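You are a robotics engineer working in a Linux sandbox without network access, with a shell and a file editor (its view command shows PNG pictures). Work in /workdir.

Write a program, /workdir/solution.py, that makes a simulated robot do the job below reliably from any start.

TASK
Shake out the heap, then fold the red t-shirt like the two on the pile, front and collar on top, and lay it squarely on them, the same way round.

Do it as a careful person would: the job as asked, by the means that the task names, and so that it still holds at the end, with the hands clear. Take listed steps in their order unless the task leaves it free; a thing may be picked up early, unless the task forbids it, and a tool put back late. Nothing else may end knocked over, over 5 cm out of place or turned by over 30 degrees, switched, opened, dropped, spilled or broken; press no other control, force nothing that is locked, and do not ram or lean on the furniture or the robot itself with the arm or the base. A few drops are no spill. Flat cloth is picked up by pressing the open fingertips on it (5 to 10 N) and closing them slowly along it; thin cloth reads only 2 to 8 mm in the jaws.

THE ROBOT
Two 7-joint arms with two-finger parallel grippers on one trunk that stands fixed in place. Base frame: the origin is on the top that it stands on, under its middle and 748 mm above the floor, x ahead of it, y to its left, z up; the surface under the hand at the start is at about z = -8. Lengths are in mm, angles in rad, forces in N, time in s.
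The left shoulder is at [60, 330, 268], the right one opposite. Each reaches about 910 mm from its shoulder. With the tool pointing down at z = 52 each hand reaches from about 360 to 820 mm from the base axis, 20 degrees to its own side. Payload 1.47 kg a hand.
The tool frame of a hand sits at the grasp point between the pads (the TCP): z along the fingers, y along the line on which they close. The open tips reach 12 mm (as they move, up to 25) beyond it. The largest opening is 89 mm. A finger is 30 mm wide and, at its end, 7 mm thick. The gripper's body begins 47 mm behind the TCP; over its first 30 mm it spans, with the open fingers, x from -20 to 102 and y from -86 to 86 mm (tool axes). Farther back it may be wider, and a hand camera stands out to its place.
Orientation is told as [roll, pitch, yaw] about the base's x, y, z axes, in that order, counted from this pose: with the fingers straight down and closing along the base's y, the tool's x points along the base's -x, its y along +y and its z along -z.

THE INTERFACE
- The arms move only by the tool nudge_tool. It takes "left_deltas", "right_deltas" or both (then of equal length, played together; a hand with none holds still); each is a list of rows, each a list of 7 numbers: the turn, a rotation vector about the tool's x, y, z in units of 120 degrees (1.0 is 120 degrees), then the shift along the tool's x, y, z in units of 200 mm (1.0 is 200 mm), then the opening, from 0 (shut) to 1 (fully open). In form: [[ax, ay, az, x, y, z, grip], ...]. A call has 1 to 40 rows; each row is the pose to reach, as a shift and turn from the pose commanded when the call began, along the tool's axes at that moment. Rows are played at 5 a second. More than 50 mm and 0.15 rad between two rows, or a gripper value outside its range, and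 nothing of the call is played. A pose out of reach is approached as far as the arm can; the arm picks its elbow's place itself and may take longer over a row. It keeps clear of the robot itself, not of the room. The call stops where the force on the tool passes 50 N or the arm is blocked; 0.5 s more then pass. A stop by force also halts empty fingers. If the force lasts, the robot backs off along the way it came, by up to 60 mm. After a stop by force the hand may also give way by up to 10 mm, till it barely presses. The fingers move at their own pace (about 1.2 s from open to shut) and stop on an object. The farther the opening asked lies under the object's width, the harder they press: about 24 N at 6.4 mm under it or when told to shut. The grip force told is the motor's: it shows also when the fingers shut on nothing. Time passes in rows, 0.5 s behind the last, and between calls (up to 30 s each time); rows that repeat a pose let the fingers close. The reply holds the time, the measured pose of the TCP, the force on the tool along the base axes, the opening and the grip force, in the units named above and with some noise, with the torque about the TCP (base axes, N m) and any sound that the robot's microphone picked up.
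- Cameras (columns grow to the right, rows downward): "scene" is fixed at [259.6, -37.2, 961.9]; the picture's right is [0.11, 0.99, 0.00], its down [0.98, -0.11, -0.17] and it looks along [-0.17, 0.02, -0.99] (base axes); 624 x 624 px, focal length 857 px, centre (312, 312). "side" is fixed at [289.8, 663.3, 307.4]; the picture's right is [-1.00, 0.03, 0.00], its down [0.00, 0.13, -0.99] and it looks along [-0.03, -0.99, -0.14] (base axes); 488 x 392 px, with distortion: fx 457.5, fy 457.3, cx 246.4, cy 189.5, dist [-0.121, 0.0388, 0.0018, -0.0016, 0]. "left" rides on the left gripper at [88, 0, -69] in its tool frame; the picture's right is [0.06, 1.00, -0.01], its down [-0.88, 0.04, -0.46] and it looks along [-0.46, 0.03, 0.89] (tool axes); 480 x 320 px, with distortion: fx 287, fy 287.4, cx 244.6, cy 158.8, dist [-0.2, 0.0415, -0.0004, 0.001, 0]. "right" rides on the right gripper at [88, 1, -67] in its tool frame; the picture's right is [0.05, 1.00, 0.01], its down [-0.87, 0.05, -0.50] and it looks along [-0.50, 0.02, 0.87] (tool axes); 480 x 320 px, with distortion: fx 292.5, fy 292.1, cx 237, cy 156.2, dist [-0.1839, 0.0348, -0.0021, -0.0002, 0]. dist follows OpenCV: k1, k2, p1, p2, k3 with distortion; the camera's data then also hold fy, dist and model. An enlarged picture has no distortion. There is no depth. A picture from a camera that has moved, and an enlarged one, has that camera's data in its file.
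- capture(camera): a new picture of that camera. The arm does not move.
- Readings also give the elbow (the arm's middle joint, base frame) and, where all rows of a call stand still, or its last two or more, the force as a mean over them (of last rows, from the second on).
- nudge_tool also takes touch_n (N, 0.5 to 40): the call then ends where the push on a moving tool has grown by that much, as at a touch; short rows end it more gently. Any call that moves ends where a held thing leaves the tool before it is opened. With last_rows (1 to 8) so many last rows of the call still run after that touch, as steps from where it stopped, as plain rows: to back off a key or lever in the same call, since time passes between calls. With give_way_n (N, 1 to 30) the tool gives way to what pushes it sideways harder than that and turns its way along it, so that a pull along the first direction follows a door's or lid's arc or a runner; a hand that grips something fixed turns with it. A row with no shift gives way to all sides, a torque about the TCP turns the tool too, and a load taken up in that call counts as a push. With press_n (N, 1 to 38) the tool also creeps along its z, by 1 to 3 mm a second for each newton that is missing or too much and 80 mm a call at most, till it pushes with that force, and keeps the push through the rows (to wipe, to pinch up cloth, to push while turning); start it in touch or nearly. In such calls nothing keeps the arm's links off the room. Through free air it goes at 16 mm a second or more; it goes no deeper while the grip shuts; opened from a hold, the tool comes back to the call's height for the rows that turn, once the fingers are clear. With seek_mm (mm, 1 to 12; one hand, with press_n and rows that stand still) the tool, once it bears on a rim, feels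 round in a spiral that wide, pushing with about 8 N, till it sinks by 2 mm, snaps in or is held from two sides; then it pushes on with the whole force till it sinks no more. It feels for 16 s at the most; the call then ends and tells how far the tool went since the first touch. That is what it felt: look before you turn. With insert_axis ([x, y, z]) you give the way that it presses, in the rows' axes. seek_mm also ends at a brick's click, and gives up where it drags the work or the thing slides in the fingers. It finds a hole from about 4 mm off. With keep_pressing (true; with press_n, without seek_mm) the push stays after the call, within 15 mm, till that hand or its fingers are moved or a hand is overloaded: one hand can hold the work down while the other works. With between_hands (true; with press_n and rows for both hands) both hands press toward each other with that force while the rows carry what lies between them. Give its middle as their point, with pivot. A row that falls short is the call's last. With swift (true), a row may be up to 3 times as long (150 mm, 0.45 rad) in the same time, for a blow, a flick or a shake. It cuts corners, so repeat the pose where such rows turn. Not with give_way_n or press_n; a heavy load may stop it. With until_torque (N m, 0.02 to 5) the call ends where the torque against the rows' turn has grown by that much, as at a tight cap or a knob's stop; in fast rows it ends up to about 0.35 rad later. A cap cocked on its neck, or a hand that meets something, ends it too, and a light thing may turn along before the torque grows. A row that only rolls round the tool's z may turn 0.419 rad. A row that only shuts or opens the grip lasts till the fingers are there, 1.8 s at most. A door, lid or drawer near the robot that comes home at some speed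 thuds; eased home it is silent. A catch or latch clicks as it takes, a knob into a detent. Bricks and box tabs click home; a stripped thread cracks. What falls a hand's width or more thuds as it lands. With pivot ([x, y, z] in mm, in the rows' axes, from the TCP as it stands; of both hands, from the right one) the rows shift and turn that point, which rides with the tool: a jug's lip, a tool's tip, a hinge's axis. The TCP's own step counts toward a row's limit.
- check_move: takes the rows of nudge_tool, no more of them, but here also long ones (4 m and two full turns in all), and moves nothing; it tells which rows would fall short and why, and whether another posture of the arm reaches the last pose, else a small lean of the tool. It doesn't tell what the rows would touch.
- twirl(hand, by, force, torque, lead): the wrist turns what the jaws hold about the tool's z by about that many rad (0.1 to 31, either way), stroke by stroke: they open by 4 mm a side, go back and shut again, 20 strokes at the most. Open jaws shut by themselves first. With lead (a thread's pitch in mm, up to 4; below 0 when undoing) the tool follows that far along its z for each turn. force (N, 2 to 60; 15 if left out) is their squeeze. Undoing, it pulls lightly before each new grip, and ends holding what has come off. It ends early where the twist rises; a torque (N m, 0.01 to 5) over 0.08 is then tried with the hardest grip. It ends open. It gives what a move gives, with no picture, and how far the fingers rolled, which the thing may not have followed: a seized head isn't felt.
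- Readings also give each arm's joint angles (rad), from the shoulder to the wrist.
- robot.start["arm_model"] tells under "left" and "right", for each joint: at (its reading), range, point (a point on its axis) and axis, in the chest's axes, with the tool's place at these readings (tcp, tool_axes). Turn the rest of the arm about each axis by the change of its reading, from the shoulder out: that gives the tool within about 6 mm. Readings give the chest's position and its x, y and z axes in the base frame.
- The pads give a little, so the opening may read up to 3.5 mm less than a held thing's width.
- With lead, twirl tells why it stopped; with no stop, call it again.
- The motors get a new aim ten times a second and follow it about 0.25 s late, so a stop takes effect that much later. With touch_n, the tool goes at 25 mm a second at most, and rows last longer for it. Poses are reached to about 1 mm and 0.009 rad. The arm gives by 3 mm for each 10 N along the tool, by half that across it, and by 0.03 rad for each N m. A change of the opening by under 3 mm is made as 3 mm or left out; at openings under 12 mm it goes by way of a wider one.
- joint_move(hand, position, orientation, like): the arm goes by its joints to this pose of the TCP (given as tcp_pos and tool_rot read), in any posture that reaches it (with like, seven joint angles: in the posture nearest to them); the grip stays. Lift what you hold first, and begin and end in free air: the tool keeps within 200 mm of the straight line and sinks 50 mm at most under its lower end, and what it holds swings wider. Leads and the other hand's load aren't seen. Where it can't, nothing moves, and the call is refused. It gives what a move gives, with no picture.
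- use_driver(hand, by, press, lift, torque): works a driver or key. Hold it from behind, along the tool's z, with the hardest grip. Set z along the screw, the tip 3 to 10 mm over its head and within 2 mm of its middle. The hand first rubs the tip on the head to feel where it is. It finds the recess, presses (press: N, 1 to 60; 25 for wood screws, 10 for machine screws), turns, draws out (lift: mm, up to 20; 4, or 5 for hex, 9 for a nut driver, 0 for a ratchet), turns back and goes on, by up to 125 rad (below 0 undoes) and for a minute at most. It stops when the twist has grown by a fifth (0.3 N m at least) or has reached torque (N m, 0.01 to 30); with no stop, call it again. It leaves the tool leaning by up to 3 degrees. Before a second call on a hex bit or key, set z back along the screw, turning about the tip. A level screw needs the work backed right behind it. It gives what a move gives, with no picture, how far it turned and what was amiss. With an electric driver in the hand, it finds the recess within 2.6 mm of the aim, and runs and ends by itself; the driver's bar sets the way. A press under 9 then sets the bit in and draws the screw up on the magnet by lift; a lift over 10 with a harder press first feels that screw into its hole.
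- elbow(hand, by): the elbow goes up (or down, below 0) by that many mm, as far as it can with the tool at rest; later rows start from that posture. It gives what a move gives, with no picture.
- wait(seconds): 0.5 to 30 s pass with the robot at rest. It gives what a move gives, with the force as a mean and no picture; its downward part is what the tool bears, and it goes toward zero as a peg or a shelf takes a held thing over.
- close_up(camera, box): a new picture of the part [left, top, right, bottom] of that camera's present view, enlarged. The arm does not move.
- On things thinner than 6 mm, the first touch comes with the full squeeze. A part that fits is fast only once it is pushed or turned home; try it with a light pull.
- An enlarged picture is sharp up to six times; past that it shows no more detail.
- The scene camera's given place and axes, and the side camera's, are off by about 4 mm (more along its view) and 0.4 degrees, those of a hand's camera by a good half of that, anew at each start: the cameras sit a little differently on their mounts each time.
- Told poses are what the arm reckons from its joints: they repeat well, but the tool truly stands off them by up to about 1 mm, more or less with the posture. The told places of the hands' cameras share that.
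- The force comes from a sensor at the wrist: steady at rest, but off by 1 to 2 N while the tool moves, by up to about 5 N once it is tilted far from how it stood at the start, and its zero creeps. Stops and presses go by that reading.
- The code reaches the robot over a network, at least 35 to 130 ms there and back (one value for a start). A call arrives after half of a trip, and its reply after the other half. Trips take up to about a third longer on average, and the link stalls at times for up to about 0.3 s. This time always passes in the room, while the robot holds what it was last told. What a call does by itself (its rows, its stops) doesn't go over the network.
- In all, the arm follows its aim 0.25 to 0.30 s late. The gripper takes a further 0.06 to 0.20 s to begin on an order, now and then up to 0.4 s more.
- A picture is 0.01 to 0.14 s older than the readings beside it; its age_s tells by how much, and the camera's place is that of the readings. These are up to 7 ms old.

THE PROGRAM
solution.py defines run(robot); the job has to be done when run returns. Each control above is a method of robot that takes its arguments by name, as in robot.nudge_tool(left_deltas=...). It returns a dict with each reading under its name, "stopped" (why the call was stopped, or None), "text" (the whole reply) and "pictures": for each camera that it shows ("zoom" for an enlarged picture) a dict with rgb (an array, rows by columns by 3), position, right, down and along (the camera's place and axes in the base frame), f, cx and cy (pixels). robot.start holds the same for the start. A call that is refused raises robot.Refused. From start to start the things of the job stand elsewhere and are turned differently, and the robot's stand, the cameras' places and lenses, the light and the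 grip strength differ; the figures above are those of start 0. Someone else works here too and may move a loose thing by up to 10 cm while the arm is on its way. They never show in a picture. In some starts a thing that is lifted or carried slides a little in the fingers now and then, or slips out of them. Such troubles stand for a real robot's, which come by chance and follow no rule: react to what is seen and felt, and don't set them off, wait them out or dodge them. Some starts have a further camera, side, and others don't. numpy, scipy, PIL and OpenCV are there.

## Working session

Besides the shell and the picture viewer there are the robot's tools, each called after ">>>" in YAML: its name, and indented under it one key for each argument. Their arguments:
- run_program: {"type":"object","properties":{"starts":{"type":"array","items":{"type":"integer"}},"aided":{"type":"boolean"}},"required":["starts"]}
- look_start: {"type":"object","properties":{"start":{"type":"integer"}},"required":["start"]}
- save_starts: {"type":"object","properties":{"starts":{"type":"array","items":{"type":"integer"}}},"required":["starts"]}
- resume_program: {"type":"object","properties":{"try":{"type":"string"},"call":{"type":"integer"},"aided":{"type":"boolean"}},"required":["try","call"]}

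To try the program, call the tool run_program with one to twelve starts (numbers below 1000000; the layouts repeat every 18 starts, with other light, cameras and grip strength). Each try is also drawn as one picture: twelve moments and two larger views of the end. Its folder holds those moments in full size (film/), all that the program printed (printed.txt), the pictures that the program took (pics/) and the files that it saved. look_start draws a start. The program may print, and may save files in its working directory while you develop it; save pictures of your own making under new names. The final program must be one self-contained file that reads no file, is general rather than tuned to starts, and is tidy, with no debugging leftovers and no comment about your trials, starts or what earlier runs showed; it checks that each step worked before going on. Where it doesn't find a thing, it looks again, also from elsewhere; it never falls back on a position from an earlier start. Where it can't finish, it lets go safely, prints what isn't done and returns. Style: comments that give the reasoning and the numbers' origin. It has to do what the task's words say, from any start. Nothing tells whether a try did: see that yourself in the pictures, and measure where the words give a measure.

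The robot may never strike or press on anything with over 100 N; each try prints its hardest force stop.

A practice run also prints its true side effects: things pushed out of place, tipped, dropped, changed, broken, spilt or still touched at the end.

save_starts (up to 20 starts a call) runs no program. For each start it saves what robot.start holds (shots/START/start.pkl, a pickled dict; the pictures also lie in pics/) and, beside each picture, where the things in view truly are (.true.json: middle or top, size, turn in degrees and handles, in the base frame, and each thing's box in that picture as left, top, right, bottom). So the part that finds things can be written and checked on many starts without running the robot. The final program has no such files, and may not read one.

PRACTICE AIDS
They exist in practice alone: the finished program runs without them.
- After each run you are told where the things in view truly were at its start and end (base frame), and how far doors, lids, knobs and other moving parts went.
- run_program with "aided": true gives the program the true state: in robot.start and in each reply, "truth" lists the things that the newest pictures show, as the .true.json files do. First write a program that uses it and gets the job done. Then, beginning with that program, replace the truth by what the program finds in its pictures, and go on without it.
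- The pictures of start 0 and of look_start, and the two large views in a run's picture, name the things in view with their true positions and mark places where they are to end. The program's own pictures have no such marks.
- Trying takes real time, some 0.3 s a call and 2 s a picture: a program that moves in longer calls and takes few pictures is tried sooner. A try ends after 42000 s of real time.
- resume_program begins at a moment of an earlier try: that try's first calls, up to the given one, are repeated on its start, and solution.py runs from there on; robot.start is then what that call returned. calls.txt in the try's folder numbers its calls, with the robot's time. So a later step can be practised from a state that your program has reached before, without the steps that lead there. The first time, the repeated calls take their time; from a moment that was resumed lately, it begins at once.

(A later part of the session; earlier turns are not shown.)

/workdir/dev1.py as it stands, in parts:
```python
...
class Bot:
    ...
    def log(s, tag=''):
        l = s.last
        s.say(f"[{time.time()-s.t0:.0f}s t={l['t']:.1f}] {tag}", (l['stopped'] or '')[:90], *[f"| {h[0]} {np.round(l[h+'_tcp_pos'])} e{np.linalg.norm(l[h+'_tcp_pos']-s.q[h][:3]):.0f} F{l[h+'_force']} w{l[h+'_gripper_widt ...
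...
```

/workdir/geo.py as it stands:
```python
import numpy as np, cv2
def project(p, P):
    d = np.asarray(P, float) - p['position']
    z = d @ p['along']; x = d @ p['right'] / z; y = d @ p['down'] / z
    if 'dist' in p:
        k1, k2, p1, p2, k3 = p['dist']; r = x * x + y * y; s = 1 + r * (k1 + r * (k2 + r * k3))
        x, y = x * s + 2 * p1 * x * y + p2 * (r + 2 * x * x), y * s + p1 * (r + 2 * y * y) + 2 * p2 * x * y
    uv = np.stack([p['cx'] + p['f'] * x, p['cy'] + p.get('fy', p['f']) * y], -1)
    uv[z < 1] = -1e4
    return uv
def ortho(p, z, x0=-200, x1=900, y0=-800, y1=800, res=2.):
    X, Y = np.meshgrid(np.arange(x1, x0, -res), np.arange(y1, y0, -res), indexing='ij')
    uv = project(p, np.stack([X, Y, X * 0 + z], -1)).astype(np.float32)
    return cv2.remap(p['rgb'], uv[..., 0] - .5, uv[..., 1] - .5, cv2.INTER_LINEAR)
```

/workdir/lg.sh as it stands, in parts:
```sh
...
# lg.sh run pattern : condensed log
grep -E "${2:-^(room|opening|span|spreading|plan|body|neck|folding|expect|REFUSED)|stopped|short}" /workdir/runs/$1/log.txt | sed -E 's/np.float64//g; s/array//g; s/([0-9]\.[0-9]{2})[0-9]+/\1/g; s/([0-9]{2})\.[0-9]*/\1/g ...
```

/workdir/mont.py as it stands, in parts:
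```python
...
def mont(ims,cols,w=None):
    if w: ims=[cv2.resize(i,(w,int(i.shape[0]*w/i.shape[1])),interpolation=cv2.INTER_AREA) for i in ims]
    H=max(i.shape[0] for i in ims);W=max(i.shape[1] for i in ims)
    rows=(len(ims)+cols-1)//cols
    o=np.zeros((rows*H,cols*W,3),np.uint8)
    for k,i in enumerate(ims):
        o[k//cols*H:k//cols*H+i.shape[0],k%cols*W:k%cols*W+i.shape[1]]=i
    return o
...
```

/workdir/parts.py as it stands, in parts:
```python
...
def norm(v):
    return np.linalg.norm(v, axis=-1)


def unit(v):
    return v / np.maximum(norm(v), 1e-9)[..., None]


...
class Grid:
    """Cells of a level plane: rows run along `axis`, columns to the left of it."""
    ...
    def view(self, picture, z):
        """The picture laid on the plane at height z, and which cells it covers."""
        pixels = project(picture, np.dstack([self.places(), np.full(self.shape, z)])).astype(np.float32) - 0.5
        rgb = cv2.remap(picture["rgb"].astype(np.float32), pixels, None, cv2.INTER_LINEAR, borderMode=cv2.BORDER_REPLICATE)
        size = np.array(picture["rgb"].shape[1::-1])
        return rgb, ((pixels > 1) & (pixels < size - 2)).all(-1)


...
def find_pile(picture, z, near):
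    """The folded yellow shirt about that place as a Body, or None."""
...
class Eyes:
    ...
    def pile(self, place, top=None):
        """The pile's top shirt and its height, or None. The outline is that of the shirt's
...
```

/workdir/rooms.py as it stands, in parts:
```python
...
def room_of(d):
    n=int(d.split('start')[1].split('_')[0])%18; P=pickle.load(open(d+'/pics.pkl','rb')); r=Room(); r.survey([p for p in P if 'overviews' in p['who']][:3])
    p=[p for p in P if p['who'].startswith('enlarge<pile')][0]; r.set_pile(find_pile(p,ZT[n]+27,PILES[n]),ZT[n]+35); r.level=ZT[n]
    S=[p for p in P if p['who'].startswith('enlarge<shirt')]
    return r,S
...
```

>>> run_program:
  starts: [54,55,60,61,62,63,64,65,66,68,69,71]
  aided: true

```text
start 54: the program ran to its end; ended at 316 s after 152 calls; force stops 0; side effects: none; picture: runs/016_start54/film.png
truly, at the start (base frame, mm): red t-shirt middle [292.0, -71.0, 24.0], its own corners (two of the hem, then the upper outer ends) [[213.0, -69.0, -6.0], [286.0, -67.0, -6.0], [333.0, -174.0, -7.0], [244.0, 10.0, -7.0]], the middle of its top edge [374.0, -101.0, -3.0], 21% lying open; red banana plug middle [291.0, -321.0, -2.0], turned -57.0 degrees; red banana plug middle [386.0, -384.0, -2.0], turned -71.0 degrees; folded yellow t-shirt middle [295.0, 369.0, 22.0]; red patch lead middle [261.0, -406.0, -5.0]; folded blue t-shirt middle [293.0, 377.0, 2.0]; blue banana plug middle [309.0, -474.0, -2.0], turned -50.0 degrees; blue banana plug middle [390.0, -551.0, -2.0], turned -64.0 degrees
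truly, at the end (base frame, mm): red t-shirt middle [287.0, 355.0, 47.0], its own corners (two of the hem, then the upper outer ends) [[261.0, 430.0, 42.0], [352.0, 382.0, 46.0], [323.0, 358.0, 53.0], [292.0, 392.0, 33.0]], the middle of its top edge [380.0, 457.0, 32.0], 31% lying open; folded yellow t-shirt middle [295.0, 368.0, 20.0]; folded blue t-shirt middle [293.0, 377.0, 1.0]; blue patch lead middle [271.0, -569.0, -5.0]; blue banana plug middle [309.0, -474.0, -2.0], turned -50.0 degrees; blue banana plug middle [390.0, -551.0, -2.0], turned -64.0 degrees; red patch lead middle [260.0, -406.0, -5.0]; red banana plug middle [383.0, -384.0, -2.0], turned -68.0 degrees
20
edges [23. 17.  8. 14.] size 184 254 turn -5.0 over 11 rough 12.0 True
The red shirt lies folded on the pile.

start 55: the program ran to its end; ended at 309 s after 146 calls; force stops 0; side effects: none; picture: runs/016_start55/film.png
truly, at the start (base frame, mm): red t-shirt middle [157.0, 69.0, 32.0], its own corners (two of the hem, then the upper outer ends) [[237.0, 67.0, 1.0], [164.0, 65.0, 1.0], [116.0, 171.0, 1.0], [206.0, -13.0, 1.0]], the middle of its top edge [76.0, 98.0, 5.0], 21% lying open; red patch lead middle [259.0, 418.0, 3.0]; folded yellow t-shirt middle [368.0, -347.0, 30.0]; red banana plug middle [192.0, 395.0, 6.0], turned 136.0 degrees; folded blue t-shirt middle [363.0, -354.0, 10.0]; blue patch lead middle [331.0, 503.0, 2.0]; red banana plug middle [150.0, 412.0, 6.0], turned 101.0 degrees
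truly, at the end (base frame, mm): red t-shirt middle [393.0, -349.0, 54.0], its own corners (two of the hem, then the upper outer ends) [[327.0, -395.0, 43.0], [309.0, -325.0, 44.0], [388.0, -304.0, 63.0], [361.0, -392.0, 52.0]], the middle of its top edge [273.0, -350.0, 42.0], 26% lying open; folded yellow t-shirt middle [370.0, -348.0, 27.0]; blue patch lead middle [331.0, 503.0, 2.0]; folded blue t-shirt middle [363.0, -354.0, 9.0]; red patch lead middle [259.0, 418.0, 3.0]; red banana plug middle [192.0, 395.0, 6.0], turned 136.0 degrees; red banana plug middle [150.0, 412.0, 6.0], turned 101.0 degrees
truly, parts that move: door bolt slides from 0 (shut) to 40 (open) mm: 0 at the start, 0 to 0 on the way, 0 at the end
30
edges [-1. 19.  8. -3.] size 179 238 turn 1.0 over 6 rough 7.8 True
The red shirt lies folded on the pile.

start 60: the program ran to its end; ended at 290 s after 151 calls; force stops 0; side effects: none; picture: runs/016_start60/film.png
truly, at the start (base frame, mm): red t-shirt middle [376.0, -197.0, 27.0], its own corners (two of the hem, then the upper outer ends) [[300.0, -175.0, -3.0], [371.0, -192.0, -3.0], [390.0, -307.0, -3.0], [349.0, -107.0, -3.0]], the middle of its top edge [447.0, -247.0, 1.0], 21% lying open; red banana plug middle [383.0, -487.0, 2.0], turned -104.0 degrees; red banana plug middle [397.0, -528.0, 1.0], turned -96.0 degrees; red patch lead middle [293.0, -496.0, -2.0]; folded yellow t-shirt middle [263.0, 139.0, 26.0]; blue banana plug middle [274.0, -571.0, 1.0], turned -36.0 degrees; blue banana plug middle [366.0, -643.0, 2.0], turned -50.0 degrees; folded blue t-shirt middle [269.0, 133.0, 6.0]; blue patch lead middle [253.0, -676.0, -2.0]
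truly, at the end (base frame, mm): red t-shirt middle [267.0, 161.0, 47.0], its own corners (two of the hem, then the upper outer ends) [[332.0, 84.0, 39.0], [159.0, 99.0, 41.0], [205.0, 128.0, 48.0], [258.0, 127.0, 43.0]], the middle of its top edge [262.0, 41.0, 33.0], 30% lying open; folded yellow t-shirt middle [265.0, 132.0, 22.0]; blue banana plug middle [274.0, -571.0, 1.0], turned -36.0 degrees; red patch lead middle [293.0, -496.0, -2.0]; red banana plug middle [397.0, -528.0, 1.0], turned -96.0 degrees; red banana plug middle [383.0, -487.0, 2.0], turned -104.0 degrees; folded blue t-shirt middle [269.0, 133.0, 4.0]; blue banana plug middle [366.0, -643.0, 2.0], turned -50.0 degrees; blue patch lead middle [253.0, -676.0, -2.0]
20
edges [-3. 21. 17. 30.] size 203 240 turn -4.0 over 15 rough 17.3 True
The shirt is on the pile, but its edges are not on the pile's.

start 61: the program ran to its end; ended at 259 s after 151 calls; force stops 0; side effects: none; picture: runs/016_start61/film.png
truly, at the start (base frame, mm): red t-shirt middle [328.0, -42.0, 29.0], its own corners (two of the hem, then the upper outer ends) [[251.0, -61.0, -1.0], [321.0, -40.0, -1.0], [394.0, -131.0, -2.0], [260.0, 24.0, -2.0]], the middle of its top edge [415.0, -50.0, 2.0], 20% lying open; folded yellow t-shirt middle [294.0, 311.0, 27.0]; folded blue t-shirt middle [299.0, 318.0, 7.0]; red banana plug middle [389.0, -391.0, 3.0], turned -101.0 degrees; red patch lead middle [277.0, -391.0, 0.0]; red banana plug middle [356.0, -409.0, 3.0], turned -77.0 degrees; blue banana plug middle [405.0, -465.0, 3.0], turned -75.0 degrees
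truly, at the end (base frame, mm): red t-shirt middle [273.0, 318.0, 50.0], its own corners (two of the hem, then the upper outer ends) [[369.0, 383.0, 44.0], [359.0, 263.0, 44.0], [320.0, 288.0, 46.0], [305.0, 379.0, 56.0]], the middle of its top edge [379.0, 312.0, 39.0], 24% lying open; folded yellow t-shirt middle [293.0, 311.0, 25.0]; blue patch lead middle [316.0, -512.0, 0.0]; folded blue t-shirt middle [299.0, 318.0, 6.0]; blue banana plug middle [413.0, -526.0, 3.0], turned -112.0 degrees; blue banana plug middle [405.0, -465.0, 3.0], turned -75.0 degrees; red banana plug middle [356.0, -409.0, 3.0], turned -77.0 degrees; red patch lead middle [277.0, -391.0, 0.0]; red banana plug middle [389.0, -391.0, 3.0], turned -101.0 degrees
20
edges [-5.  8.  7. -4.] size 174 224 turn 3.0 over 7 rough 11.4 True
The red shirt lies folded on the pile.

start 62: the program ran to its end; ended at 285 s after 154 calls; force stops 0; side effects: none; picture: runs/016_start62/film.png
truly, at the start (base frame, mm): red t-shirt middle [196.0, 151.0, 24.0], its own corners (two of the hem, then the upper outer ends) [[275.0, 144.0, -6.0], [203.0, 147.0, -6.0], [161.0, 256.0, -7.0], [240.0, 67.0, -7.0]], the middle of its top edge [117.0, 185.0, -3.0], 21% lying open; folded yellow t-shirt middle [286.0, -213.0, 22.0]; red patch lead middle [234.0, 505.0, -5.0]; red banana plug middle [177.0, 461.0, -2.0], turned 87.0 degrees; folded blue t-shirt middle [280.0, -219.0, 2.0]; blue banana plug middle [169.0, 585.0, -2.0], turned 115.0 degrees; red banana plug middle [115.0, 490.0, -2.0], turned 111.0 degrees; blue patch lead middle [221.0, 651.0, -5.0]
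truly, at the end (base frame, mm): red t-shirt middle [307.0, -218.0, 48.0], its own corners (two of the hem, then the upper outer ends) [[226.0, -253.0, 37.0], [250.0, -177.0, 34.0], [307.0, -180.0, 45.0], [270.0, -249.0, 54.0]], the middle of its top edge [191.0, -186.0, 39.0], 26% lying open; folded yellow t-shirt middle [287.0, -213.0, 21.0]; red patch lead middle [235.0, 505.0, -5.0]; folded blue t-shirt middle [280.0, -219.0, 2.0]; blue banana plug middle [169.0, 585.0, -2.0], turned 115.0 degrees; blue patch lead middle [221.0, 651.0, -5.0]; red banana plug middle [177.0, 461.0, -2.0], turned 87.0 degrees; red banana plug middle [115.0, 490.0, -2.0], turned 112.0 degrees; blue banana plug middle [115.0, 604.0, -2.0], turned 134.0 degrees
20
edges [ 7. 20.  9.  1.] size 179 244 turn 3.0 over 9 rough 12.5 True
The red shirt lies folded on the pile.

start 63: the program ran to its end; ended at 310 s after 165 calls; force stops 1, the hardest at 59 N; side effects: none; picture: runs/016_start63/film.png
truly, at the start (base frame, mm): red t-shirt middle [286.0, 184.0, 29.0], its own corners (two of the hem, then the upper outer ends) [[365.0, 176.0, -1.0], [292.0, 180.0, -1.0], [253.0, 290.0, -2.0], [328.0, 100.0, -2.0]], the middle of its top edge [207.0, 220.0, 3.0], 21% lying open; red patch lead middle [288.0, 514.0, 0.0]; red banana plug middle [235.0, 588.0, 3.0], turned 56.0 degrees; red banana plug middle [167.0, 520.0, 3.0], turned 80.0 degrees; blue banana plug middle [247.0, 658.0, 3.0], turned 81.0 degrees; folded yellow t-shirt middle [177.0, -125.0, 27.0]; blue patch lead middle [329.0, 673.0, 0.0]
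truly, at the end (base frame, mm): red t-shirt middle [372.0, 250.0, 35.0], its own corners (two of the hem, then the upper outer ends) [[372.0, 175.0, -1.0], [388.0, 284.0, -1.0], [389.0, 304.0, 16.0], [374.0, 221.0, 19.0]], the middle of its top edge [364.0, 247.0, -1.0], 18% lying open; red patch lead middle [288.0, 514.0, 0.0]; red banana plug middle [167.0, 520.0, 3.0], turned 80.0 degrees; red banana plug middle [235.0, 588.0, 3.0], turned 56.0 degrees
20
Starting over: stopped in row 2 (left hand): the arm was blocked (arm near the other arm); the commanded pose is now the measured one.
The red shirt is not folded and on the pile: stopped in row 2 (left hand): the force on the tool passed its limit at 59 N (the readings are from after the stop) (hand on the other arm); the commanded pose is now the measured one.

start 64: the program ran to its end; ended at 395 s after 191 calls; force stops 0; side effects: none; picture: runs/016_start64/film.png
truly, at the start (base frame, mm): red t-shirt middle [178.0, -176.0, 28.0], its own corners (two of the hem, then the upper outer ends) [[102.0, -198.0, -3.0], [171.0, -174.0, -3.0], [248.0, -261.0, -3.0], [107.0, -113.0, -3.0]], the middle of its top edge [265.0, -179.0, 1.0], 20% lying open; blue banana plug middle [271.0, -560.0, 2.0], turned -40.0 degrees; red banana plug middle [262.0, -413.0, 2.0], turned -72.0 degrees; red banana plug middle [194.0, -545.0, 2.0], turned -102.0 degrees; blue banana plug middle [216.0, -597.0, 2.0], turned -20.0 degrees; red patch lead middle [140.0, -463.0, -1.0]; blue patch lead middle [183.0, -646.0, -1.0]; wiring chart middle [560.0, -751.0, 129.0], turned -83.0 degrees; folded yellow t-shirt middle [156.0, 158.0, 26.0]; folded blue t-shirt middle [161.0, 165.0, 6.0]
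truly, at the end (base frame, mm): red t-shirt middle [134.0, 155.0, 47.0], its own corners (two of the hem, then the upper outer ends) [[162.0, 266.0, -2.0], [203.0, 64.0, 46.0], [161.0, 70.0, 53.0], [188.0, 234.0, 41.0]], the middle of its top edge [259.0, 137.0, 38.0], 32% lying open; folded yellow t-shirt middle [155.0, 158.0, 23.0]; blue banana plug middle [271.0, -560.0, 2.0], turned -40.0 degrees; blue banana plug middle [216.0, -597.0, 2.0], turned -20.0 degrees; red banana plug middle [194.0, -545.0, 2.0], turned -103.0 degrees; folded blue t-shirt middle [161.0, 165.0, 5.0]; red banana plug middle [261.0, -397.0, 2.0], turned -63.0 degrees; blue patch lead middle [183.0, -646.0, -1.0]; red patch lead middle [142.0, -460.0, -1.0]
20
edges [ 9. 21. 38. 27.] size 204 244 turn -6.0 over 32 rough 17.8 True
The shirt is on the pile, but its edges are not on the pile's.

start 65: the program ran to its end; ended at 268 s after 146 calls; force stops 0; side effects: none; picture: runs/016_start65/film.png
truly, at the start (base frame, mm): red t-shirt middle [363.0, -182.0, 27.0], its own corners (two of the hem, then the upper outer ends) [[285.0, -192.0, -3.0], [357.0, -179.0, -3.0], [419.0, -278.0, -3.0], [304.0, -109.0, -3.0]], the middle of its top edge [448.0, -200.0, 1.0], 20% lying open; red banana plug middle [322.0, -450.0, 1.0], turned -88.0 degrees; red banana plug middle [318.0, -507.0, 1.0], turned -82.0 degrees; blue banana plug middle [358.0, -558.0, 1.0], turned -80.0 degrees; red patch lead middle [222.0, -485.0, -2.0]; folded yellow t-shirt middle [269.0, 92.0, 25.0]; blue banana plug middle [340.0, -622.0, 1.0], turned -87.0 degrees; folded blue t-shirt middle [275.0, 98.0, 5.0]; blue patch lead middle [251.0, -594.0, -2.0]
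truly, at the end (base frame, mm): red t-shirt middle [245.0, 99.0, 49.0], its own corners (two of the hem, then the upper outer ends) [[316.0, 188.0, 25.0], [315.0, 48.0, 41.0], [277.0, 37.0, 52.0], [299.0, 184.0, 41.0]], the middle of its top edge [365.0, 55.0, 38.0], 31% lying open; folded yellow t-shirt middle [268.0, 96.0, 23.0]; red banana plug middle [318.0, -508.0, 1.0], turned -82.0 degrees; blue banana plug middle [358.0, -558.0, 1.0], turned -80.0 degrees; blue patch lead middle [251.0, -594.0, -2.0]; folded blue t-shirt middle [275.0, 102.0, 5.0]; blue banana plug middle [340.0, -622.0, 1.0], turned -87.0 degrees; red banana plug middle [321.0, -450.0, 1.0], turned -88.0 degrees; red patch lead middle [221.0, -485.0, -2.0]
20
edges [ 4. 19. 28. 14.] size 206 234 turn -2.0 over 9 rough 17.1 True
The shirt is on the pile, but its edges are not on the pile's.

start 66: the program ran to its end; ended at 259 s after 150 calls; force stops 0; side effects: none; picture: runs/016_start66/film.png
truly, at the start (base frame, mm): red t-shirt middle [386.0, -13.0, 25.0], its own corners (two of the hem, then the upper outer ends) [[308.0, -27.0, -6.0], [379.0, -10.0, -6.0], [447.0, -105.0, -6.0], [323.0, 57.0, -6.0]], the middle of its top edge [472.0, -26.0, -2.0], 21% lying open; folded yellow t-shirt middle [376.0, 313.0, 23.0]; folded blue t-shirt middle [376.0, 321.0, 3.0]; red banana plug middle [460.0, -278.0, -1.0], turned -84.0 degrees; red patch lead middle [369.0, -323.0, -4.0]; red banana plug middle [471.0, -330.0, -1.0], turned -75.0 degrees
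truly, at the end (base frame, mm): red t-shirt middle [363.0, 305.0, 49.0], its own corners (two of the hem, then the upper outer ends) [[400.0, 392.0, 38.0], [464.0, 320.0, 41.0], [403.0, 291.0, 56.0], [366.0, 361.0, 54.0]], the middle of its top edge [459.0, 367.0, 38.0], 26% lying open; folded yellow t-shirt middle [375.0, 313.0, 21.0]; folded blue t-shirt middle [376.0, 321.0, 2.0]; blue patch lead middle [371.0, -445.0, -4.0]; blue banana plug middle [464.0, -497.0, -1.0], turned -102.0 degrees; blue banana plug middle [467.0, -447.0, -1.0], turned -114.0 degrees
truly, parts that move: door bolt slides from 0 (shut) to 40 (open) mm: 0 at the start, 0 to 0 on the way, 0 at the end
30
edges [ 2. 12.  1.  5.] size 178 232 turn -1.0 over 6 rough 6.0 True
The red shirt lies folded on the pile.

start 68: the program ran to its end; ended at 271 s after 153 calls; force stops 0; side effects: none; picture: runs/016_start68/film.png
truly, at the start (base frame, mm): red t-shirt middle [337.0, 6.0, 22.0], its own corners (two of the hem, then the upper outer ends) [[259.0, -6.0, -8.0], [330.0, 9.0, -8.0], [395.0, -89.0, -8.0], [276.0, 78.0, -8.0]], the middle of its top edge [423.0, -10.0, -4.0], 21% lying open; folded yellow t-shirt middle [317.0, 232.0, 20.0]; folded blue t-shirt middle [317.0, 240.0, 0.0]; red banana plug middle [322.0, -315.0, -4.0], turned -82.0 degrees; red patch lead middle [215.0, -359.0, -7.0]; red banana plug middle [304.0, -403.0, -4.0], turned -90.0 degrees
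truly, at the end (base frame, mm): red t-shirt middle [296.0, 214.0, 44.0], its own corners (two of the hem, then the upper outer ends) [[319.0, 317.0, 35.0], [367.0, 233.0, 37.0], [330.0, 187.0, 43.0], [285.0, 260.0, 41.0]], the middle of its top edge [393.0, 284.0, 33.0], 25% lying open; folded yellow t-shirt middle [317.0, 232.0, 19.0]; blue banana plug middle [277.0, -549.0, -4.0], turned -97.0 degrees; blue banana plug middle [284.0, -491.0, -4.0], turned -97.0 degrees; folded blue t-shirt middle [317.0, 240.0, 0.0]; blue patch lead middle [182.0, -509.0, -7.0]; red banana plug middle [304.0, -403.0, -4.0], turned -92.0 degrees; wiring chart middle [535.0, -719.0, 123.0], turned -97.0 degrees
20
edges [-6. 17.  4.  4.] size 179 220 turn -2.0 over 5 rough 8.5 True
The red shirt lies folded on the pile.

start 69: the program ran to its end; ended at 332 s after 151 calls; force stops 0; side effects: none; picture: runs/016_start69/film.png
truly, at the start (base frame, mm): red t-shirt middle [275.0, -99.0, 30.0], its own corners (two of the hem, then the upper outer ends) [[196.0, -91.0, -1.0], [269.0, -94.0, -1.0], [309.0, -204.0, -1.0], [232.0, -14.0, -1.0]], the middle of its top edge [354.0, -133.0, 3.0], 21% lying open; red banana plug middle [302.0, -404.0, 3.0], turned -59.0 degrees; red banana plug middle [291.0, -511.0, 4.0], turned -73.0 degrees; blue banana plug middle [293.0, -533.0, 3.0], turned -83.0 degrees; red patch lead middle [203.0, -473.0, 0.0]; blue banana plug middle [265.0, -626.0, 4.0], turned -98.0 degrees; blue patch lead middle [182.0, -571.0, 0.0]
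truly, at the end (base frame, mm): red t-shirt middle [329.0, 299.0, 51.0], its own corners (two of the hem, then the upper outer ends) [[405.0, 350.0, 46.0], [391.0, 224.0, 38.0], [372.0, 233.0, 51.0], [365.0, 351.0, 57.0]], the middle of its top edge [451.0, 297.0, 40.0], 28% lying open; folded yellow t-shirt middle [340.0, 303.0, 26.0]; blue banana plug middle [293.0, -533.0, 3.0], turned -83.0 degrees; red banana plug middle [291.0, -511.0, 4.0], turned -73.0 degrees; blue banana plug middle [265.0, -626.0, 4.0], turned -98.0 degrees; folded blue t-shirt middle [346.0, 309.0, 7.0]; blue patch lead middle [182.0, -571.0, 0.0]; red patch lead middle [203.0, -473.0, 0.0]; red banana plug middle [302.0, -404.0, 3.0], turned -59.0 degrees; wiring chart middle [574.0, -722.0, 130.0], turned -88.0 degrees
20
edges [11.  6.  1. 14.] size 184 230 turn -2.0 over 8 rough 9.4 True
The red shirt lies folded on the pile.

start 71: the program ran to its end; ended at 319 s after 158 calls; force stops 0; side effects: none; picture: runs/016_start71/film.png
truly, at the start (base frame, mm): red t-shirt middle [269.0, -62.0, 24.0], its own corners (two of the hem, then the upper outer ends) [[190.0, -56.0, -7.0], [263.0, -58.0, -7.0], [305.0, -167.0, -7.0], [225.0, 21.0, -7.0]], the middle of its top edge [350.0, -96.0, -3.0], 21% lying open; folded yellow t-shirt middle [341.0, 252.0, 22.0]; folded blue t-shirt middle [349.0, 249.0, 2.0]; red banana plug middle [352.0, -381.0, -2.0], turned -56.0 degrees; red banana plug middle [300.0, -354.0, -2.0], turned -80.0 degrees; red patch lead middle [242.0, -414.0, -5.0]; blue banana plug middle [300.0, -481.0, -2.0], turned -70.0 degrees
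truly, at the end (base frame, mm): red t-shirt middle [324.0, 268.0, 43.0], its own corners (two of the hem, then the upper outer ends) [[437.0, 229.0, 35.0], [284.0, 159.0, 42.0], [268.0, 231.0, 40.0], [335.0, 248.0, 44.0]], the middle of its top edge [360.0, 162.0, 34.0], 29% lying open; folded yellow t-shirt middle [339.0, 253.0, 19.0]; blue banana plug middle [304.0, -545.0, -2.0], turned -52.0 degrees; blue banana plug middle [300.0, -481.0, -2.0], turned -70.0 degrees; blue patch lead middle [210.0, -543.0, -5.0]; folded blue t-shirt middle [348.0, 250.0, 1.0]; red patch lead middle [242.0, -414.0, -5.0]; red banana plug middle [352.0, -381.0, -2.0], turned -56.0 degrees; red banana plug middle [300.0, -354.0, -2.0], turned -80.0 degrees
30
edges [-6. 19. 14. 23.] size 203 228 turn -0.0 over 9 rough 11.8 True
The red shirt lies folded on the pile.
```

```bash
cd /workdir; cat st.py; python3 show.py '016_*' final 6 330 2>&1 | tail -3; cat show.py
```

```text
# st.py RUNGLOB [width] : one row per run, ortho views of every shirt look
import sys,pickle,glob,cv2,numpy as np
from geo import *; from mont import mont
w=int(sys.argv[2]) if len(sys.argv)>2 else 220; cols=int(sys.argv[3]) if len(sys.argv)>3 else 7
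skip=(sys.argv[4] if len(sys.argv)>4 else '').split(',')
ims=[]
for d in sorted(sum((glob.glob(f'runs/{g}') for g in sys.argv[1].split(',')),[])):
    P=[p for p in pickle.load(open(d+'/pics.pkl','rb')) if p['who'].startswith('enlarge<shirt')][1:]
    P=[p for i,p in enumerate(P) if not (i and p['tag'].startswith('side') and P[i-1]['tag'].startswith('spread')) and p['tag'].split('_')[0] not in skip]
    for p in P:
        ray=p['along']+(240-p['cx'])/p['f']*p['right']+(160-p['cy'])/p['f']*p['down']; z=35 if 'final' in p['tag'] else 0
        c=p['position']+ray*(z-p['position'][2])/ray[2]; h=170 if p['tag'][:3] in('pac','fin') else 290
        im=np.ascontiguousarray(ortho(p,z,c[0]-h,c[0]+h,c[1]-h,c[1]+h,2*h/w)[:w,:w,::-1]); cv2.putText(im,f"{d.split('start')[1]} {p['tag'].split('_')[0]} {c[0]:.0f},{c[1]:.0f}",(3,12),0,.4,(255,255,255),1); ims.append(im)
    if len(sys.argv)<6: ims+=[np.zeros((w,w,3),np.uint8)]*(-len(ims)%cols)
cv2.imwrite('tmp/a.png',mont(ims,cols))
import sys,pickle,glob,cv2,numpy as np
from geo import *; from mont import mont
run,tags,cols,w=sys.argv[1],sys.argv[2].split(','),int(sys.argv[3]),int(sys.argv[4])
box=eval(sys.argv[5]) if len(sys.argv)>5 else None
ims=[]
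for d in sorted(glob.glob(f'runs/{run}'),key=lambda d:int(d.split('start')[1].split('_')[0])):
    for p in pickle.load(open(d+'/pics.pkl','rb')):
        if any(p['tag'].startswith(t) for t in tags):
            im=ortho(p,box[4] if len(box)>4 else 0,*box[:4],res=(box[3]-box[2])/w) if box else cv2.resize(p['rgb'],(w,w*p['rgb'].shape[0]//p['rgb'].shape[1]),interpolation=cv2.INTER_AREA)
            im=np.ascontiguousarray(im[...,::-1]); cv2.putText(im,d.split('start')[1]+' '+p['tag'],(3,14),0,.5,(255,255,255),1); ims.append(im)
cv2.imwrite('tmp/a.png',mont(ims,cols))
```

```bash
cd /workdir && cat > fin.py <<'E'
# fin.py RUNGLOBS [w] [cols] [tags]: packet/final views turned collar-up, with the pile's outline
import sys,pickle,glob,cv2,numpy as np
from parts import *; from mont import mont
w=int(sys.argv[2]) if len(sys.argv)>2 else 320; cols=int(sys.argv[3]) if len(sys.argv)>3 else 4
tags=(sys.argv[4] if len(sys.argv)>4 else 'final').split(',')
ims=[]
for d in sorted(sum((glob.glob(f'runs/{g}') for g in sys.argv[1].split(',')),[]),key=lambda d:(d[:8],int(d.split('start')[1].split('_')[0]))):
    P=pickle.load(open(d+'/pics.pkl','rb')); L=[l for l in open(d+'/log.txt') if l.startswith('room')]
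    if not L: continue
    t=L[0].replace('[',' ').replace(']',' ').split(); lev=float(t[1]); mid=np.array([float(t[4]),float(t[5])]); top=float(t[9])
    pp=[p for p in P if p['who'].startswith('enlarge<pile')][-1]; pile=find_pile(pp,top-8,mid)
    for tg in tags:
        Q=[p for p in P if p['who'].startswith('enlarge<shirt') and p['tag'].startswith(tg)]
        if not Q: ims.append(np.zeros((w,w,3),np.uint8)); continue
        p=Q[-1]
        if tg.startswith('fin'): g=Grid(pile.outline.middle,150,300/(w-1),-pile.up); z=top+10
        else:
            z=lev+8; ray=p['along']+(240-p['cx'])/p['f']*p['right']+(160-p['cy'])/p['f']*p['down']; c=(p['position']+ray*(z-p['position'][2])/ray[2])[:2]
            h=150 if tg=='packet' else 260
            up=[l for l in open(d+'/log.txt') if l.startswith('expect')][-1].replace('[',' ').replace(']',' ').split(); up=unit(np.array([float(up[6]),float(up[7])]))
            g=Grid(c,h,2*h/(w-1),-up)
        im=g.view(p,z)[0]; im=np.ascontiguousarray(np.clip(im*min(2,235/np.percentile(im[w//3:2*w//3,w//3:2*w//3,0],90)),0,255).astype(np.uint8)[:,:,::-1]); im=cv2.resize(im,(w,w))
        if tg.startswith('fin'): cv2.polylines(im,[(((pile.outline.edge-g.origin)@g.axes.T/g.cell)[:,::-1]).round().astype(np.int32)],True,(0,255,0),1)
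        cv2.putText(im,d.split('start')[1]+' '+tg,(3,14),0,.5,(255,255,255),1); ims.append(im)
cv2.imwrite('tmp/a.png',mont(ims,cols))
E
python3 fin.py '016_*' 280 6 packet,final
```

```text
(no output)
```

View /workdir/tmp/a.png

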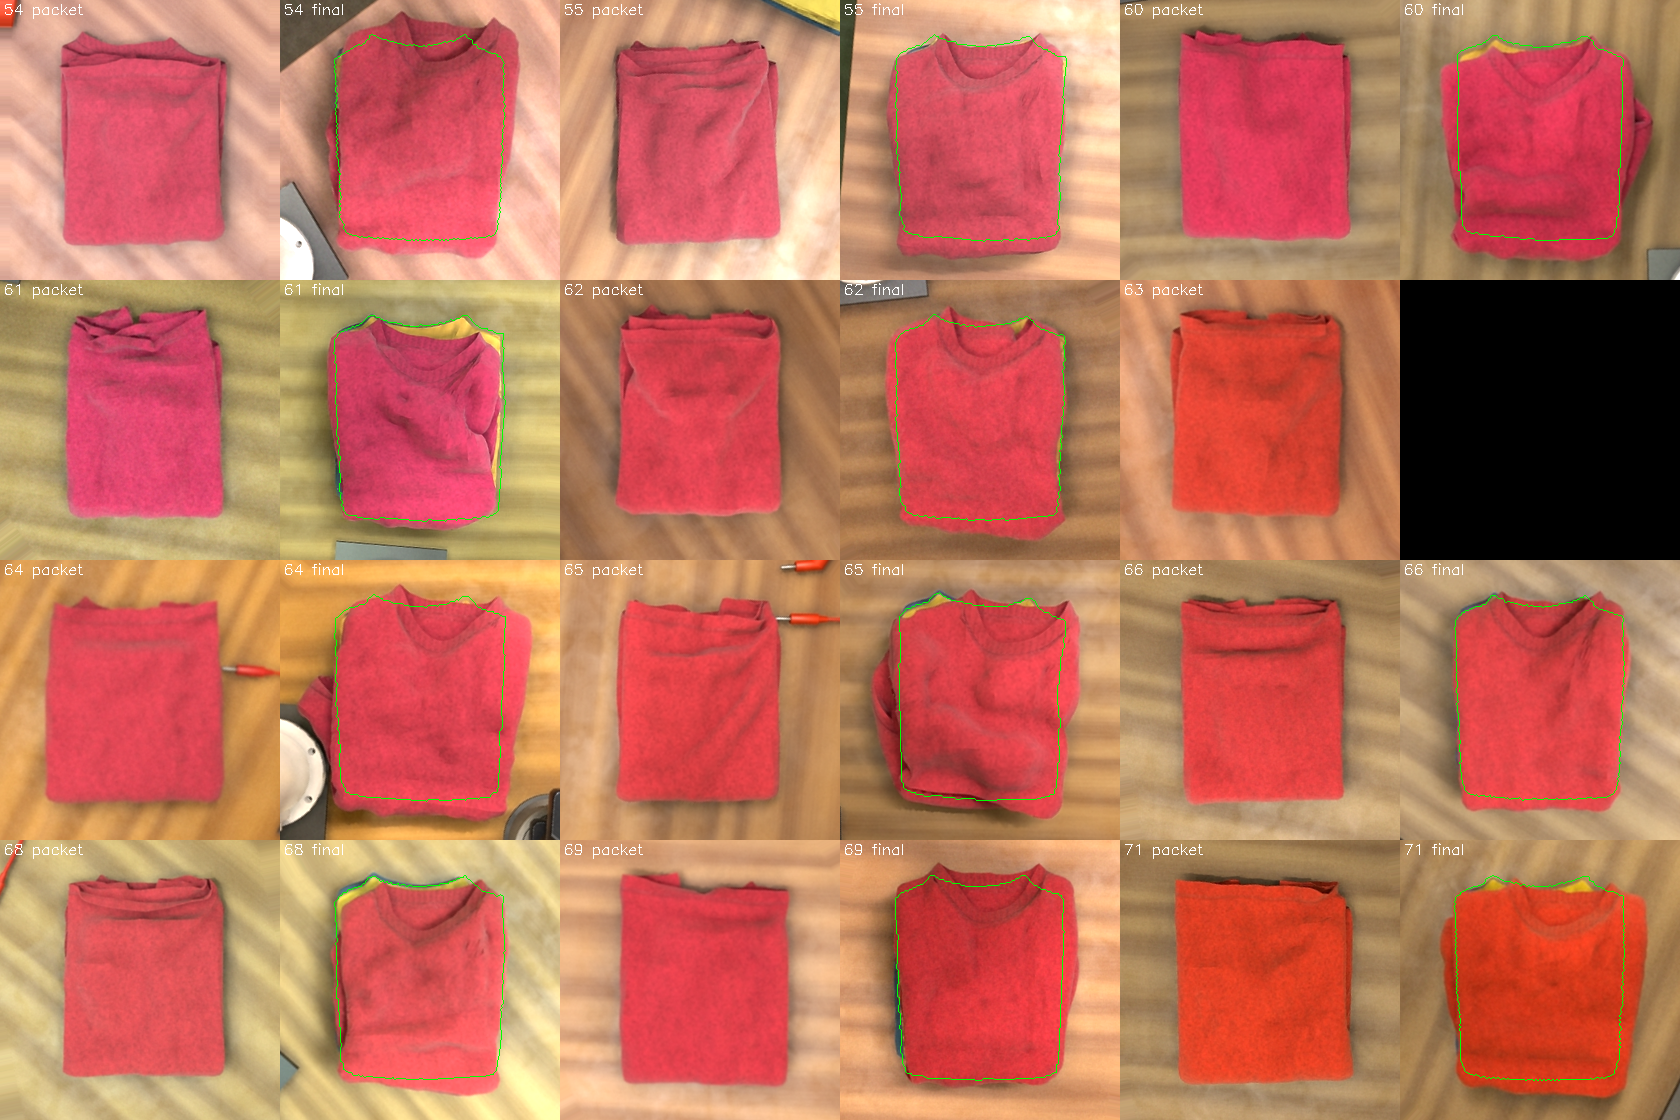

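```bash
cd /workdir && cat > tr2.py <<'E'
import sys,pickle,glob,numpy as np
np.set_printoptions(precision=0,suppress=True,linewidth=200)
for d in sorted(sum((glob.glob(f'runs/{g}') for g in sys.argv[1].split(',')),[])):
    P=pickle.load(open(d+'/pics.pkl','rb')); out=[]
    for tg in ('strip','packet','hang','final'):
        Q=[p for p in P if p['tag'].startswith(tg)]
        if not Q: continue
        t=Q[-1]['truth']['red t-shirt']; c=np.array(t['own_corners'])
        out.append(f"{tg} hem {np.linalg.norm(c[0]-c[1]):.0f} cuffs {np.linalg.norm(c[2]-c[3]):.0f}"+(f" z {c[:,2]} neck {t['neck'][2]}" if tg=='hang' else ''))
    print(d[-7:],' | '.join(out))
E
python3 tr2.py '016_*'; grep -A14 'pinch<stack' runs/016_start66/log.txt | cut -c1-250 | tail -22; ls runs/016_start66/ runs/016_start66/film; for i in $(seq 0 17); do ls shots/$i/pics | grep -c side; done | tr '\n' ' '
```

```text
start54 strip hem 39 cuffs 49 | packet hem 26 cuffs 51 | hang hem 84 cuffs 56 z [ 94.  86. 160. 130.] neck 60.0 | final hem 103 cuffs 50
start55 strip hem 40 cuffs 85 | packet hem 32 cuffs 80 | hang hem 65 cuffs 98 z [ 88.  91. 191. 149.] neck 75.0 | final hem 72 cuffs 93
start60 strip hem 48 cuffs 40 | packet hem 52 cuffs 46 | hang hem 153 cuffs 53 z [ 82.  75. 143. 146.] neck 67.0 | final hem 174 cuffs 53
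start61 strip hem 56 cuffs 74 | packet hem 24 cuffs 74 | hang hem 110 cuffs 97 z [ 65.  75. 131. 140.] neck 73.0 | final hem 120 cuffs 93
start62 strip hem 48 cuffs 77 | packet hem 43 cuffs 81 | hang hem 71 cuffs 85 z [ 89.  90. 173. 162.] neck 81.0 | final hem 80 cuffs 79
start63 strip hem 47 cuffs 84 | packet hem 43 cuffs 83
start64 strip hem 63 cuffs 135 | packet hem 58 cuffs 127 | hang hem 170 cuffs 151 z [ 79.  80. 135. 134.] neck 62.0 | final hem 212 cuffs 167
start65 strip hem 47 cuffs 99 | packet hem 39 cuffs 98 | hang hem 149 cuffs 149 z [ 74.  84. 147. 114.] neck 69.0 | final hem 141 cuffs 149
start66 strip hem 50 cuffs 76 | packet hem 47 cuffs 71 | hang hem 89 cuffs 82 z [ 75.  74. 177. 156.] neck 79.0 | final hem 96 cuffs 79
start68 strip hem 48 cuffs 76 | packet hem 49 cuffs 76 | hang hem 94 cuffs 94 z [ 73.  90. 183. 157.] neck 65.0 | final hem 97 cuffs 86
start69 strip hem 47 cuffs 83 | packet hem 54 cuffs 81 | hang hem 120 cuffs 108 z [ 85.  77. 141. 149.] neck 73.0 | final hem 127 cuffs 118
start71 strip hem 50 cuffs 60 | packet hem 56 cuffs 53 | hang hem 148 cuffs 60 z [ 73.  65. 166. 156.] neck 62.0 | final hem 168 cuffs 69
   check can<approach<pinch<stack<persist<work every row is in reach
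[1782s t=228.3] approach<pinch<stack<persist<work  | l [328   8  97] F[-0.3, 0.4, 0.1] w42.0 el[104 281 558] j7 2.7 | r [ 366 -106   99] F[-0.3, -0.3, 0.3] w43.9 el[  79 -320  565] j7 1.4
   pic 37 packet_left capture<pinch<stack<persist<work {'own_corners': [[142.0, -90.0, 0.0], [156.0, -134.0, -6.0], [267.0, -108.0, 13.0], [244.0, -41.0, 7.0]], 'neck': [166.0, -113.0, -5.0], 'lies_open': 0.25, 'top_z': 31.0}
drift [-0.  0.]
   pic 38 packet_right capture<pinch<stack<persist<work {'own_corners': [[142.0, -90.0, 0.0], [156.0, -134.0, -6.0], [267.0, -108.0, 13.0], [244.0, -41.0, 7.0]], 'neck': [166.0, -113.0, -5.0], 'lies_open': 0.25, 'top_z': 31.0}
drift [-0.  0.]
[1799s t=229.7] pinch<stack<persist<work  | l [328   8  27] F[-0.1, 0.3, 2.2] w42.0 el[142 247 542] j7 2.8 | r [ 367 -106   28] F[-0.6, -0.1, 1.1] w44.4 el[ 134 -284  553] j7 1.2
[1901s t=232.6] pinch<stack<persist<work  | l [313   1  28] F[1.2, -0.7, 7.7] w6.7 el[136 247 544] j7 2.8 | r [ 349 -108   28] F[0.5, 0.7, 6.5] w5.5 el[ 123 -288  556] j7 1.1
[1987s t=235.2] follow<stack<persist<work  | l [211 -27 299] F[-0.2, 0.4, -0.4] w4.8 el[ 47 324 565] j7 2.6 | r [ 249 -142  302] F[-0.2, 0.4, -0.3] w4.8 el[   7 -360  559] j7 1.7
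[2150s t=240.3] follow<travel<stack<persist<work  | l [425 428 300] F[1.1, -1.2, 0.3] w4.3 el[  6 360 559] j7 2.1 | r [490 320 297] F[-1.3, 1.6, -0.4] w4.1 el[ 188 -169  483] j7 1.9
   pic 39 hang_left capture<stack<persist<work {'own_corners': [[428.0, 402.0, 75.0], [490.0, 340.0, 74.0], [496.0, 355.0, 177.0], [442.0, 413.0, 156.0]], 'neck': [501.0, 381.0, 79.0], 'lies_open': 0.1, 'top_z': 296.0}
pile drift [0. 0.]
   pic 40 hang_right capture<stack<persist<work {'own_corners': [[423.0, 399.0, 75.0], [486.0, 336.0, 74.0], [494.0, 353.0, 177.0], [440.0, 411.0, 156.0]], 'neck': [494.0, 375.0, 79.0], 'lies_open': 0.09, 'top_z': 296.0}
pile drift [0. 0.]
[2329s t=244.2] follow<stack<persist<work  | l [285 309  73] F[0.9, -1.4, 1.5] w4.3 el[ 51 343 565] j7 2.4 | r [343 205  70] F[-2.2, 2.3, 0.4] w4.1 el[ 168 -183  503] j7 1.8
[2411s t=246.8] release<stack<persist<work  | l [239 274 132] F[-1.0, 0.7, -0.1] w44.4 el[-33 373 548] j7 2.5 | r [298 171 134] F[-0.1, -0.1, 0.1] w43.9 el[ 117 -239  546] j7 1.8
[2411s t=247.9] withdraw<release<stack<persist<work  | l [267 302 196] F[-1.0, 0.8, 0.0] w44.4 el[-40 371 545] j7 2.5 | r [298 131 198] F[-0.6, 0.1, 0.0] w43.9 el[  68 -297  564] j7 1.7
[2413s t=249.2] open_wide<look<shirt<see<inspect<work  | l [263 303 191] F[-0.7, 0.8, 0.0] w88.8 el[-42 371 544] j7 2.5 | r [301 137 199] F[-0.3, 0.0, 0.2] w88.8 el[  72 -293  563] j7 1.7
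   route left [3, 6, 6, 6, 9]
[2418s t=255.5] swing<reach<look<shirt<see<inspect<work  | l [419 378 401] F[-0.2, 1.2, 0.0] w88.8 el[105 349 562] j7 -2.4
   route right [3, 6, 7, 7, 10]
[2420s t=258.4] swing<reach<look<shirt<see<inspect<work  | r [ 294 -548  392] F[-0.1, 0.1, 0.2] w88.8 el[ -14 -267  550] j7 0.0
runs/016_start66/:
calls.txt
film
film.png
log.txt
pics
pics.pkl
printed.txt
solution.py

runs/016_start66/film:
00_0s.png
01_20s.png
02_38s.png
03_59s.png
04_79s.png
05_99s.png
06_115s.png
07_139s.png
08_164s.png
09_198s.png
10_223s.png
11_259s.png
3 3 3 3 3 3 3 3 3 3 3 3 3 3 3 3 3 3 
```

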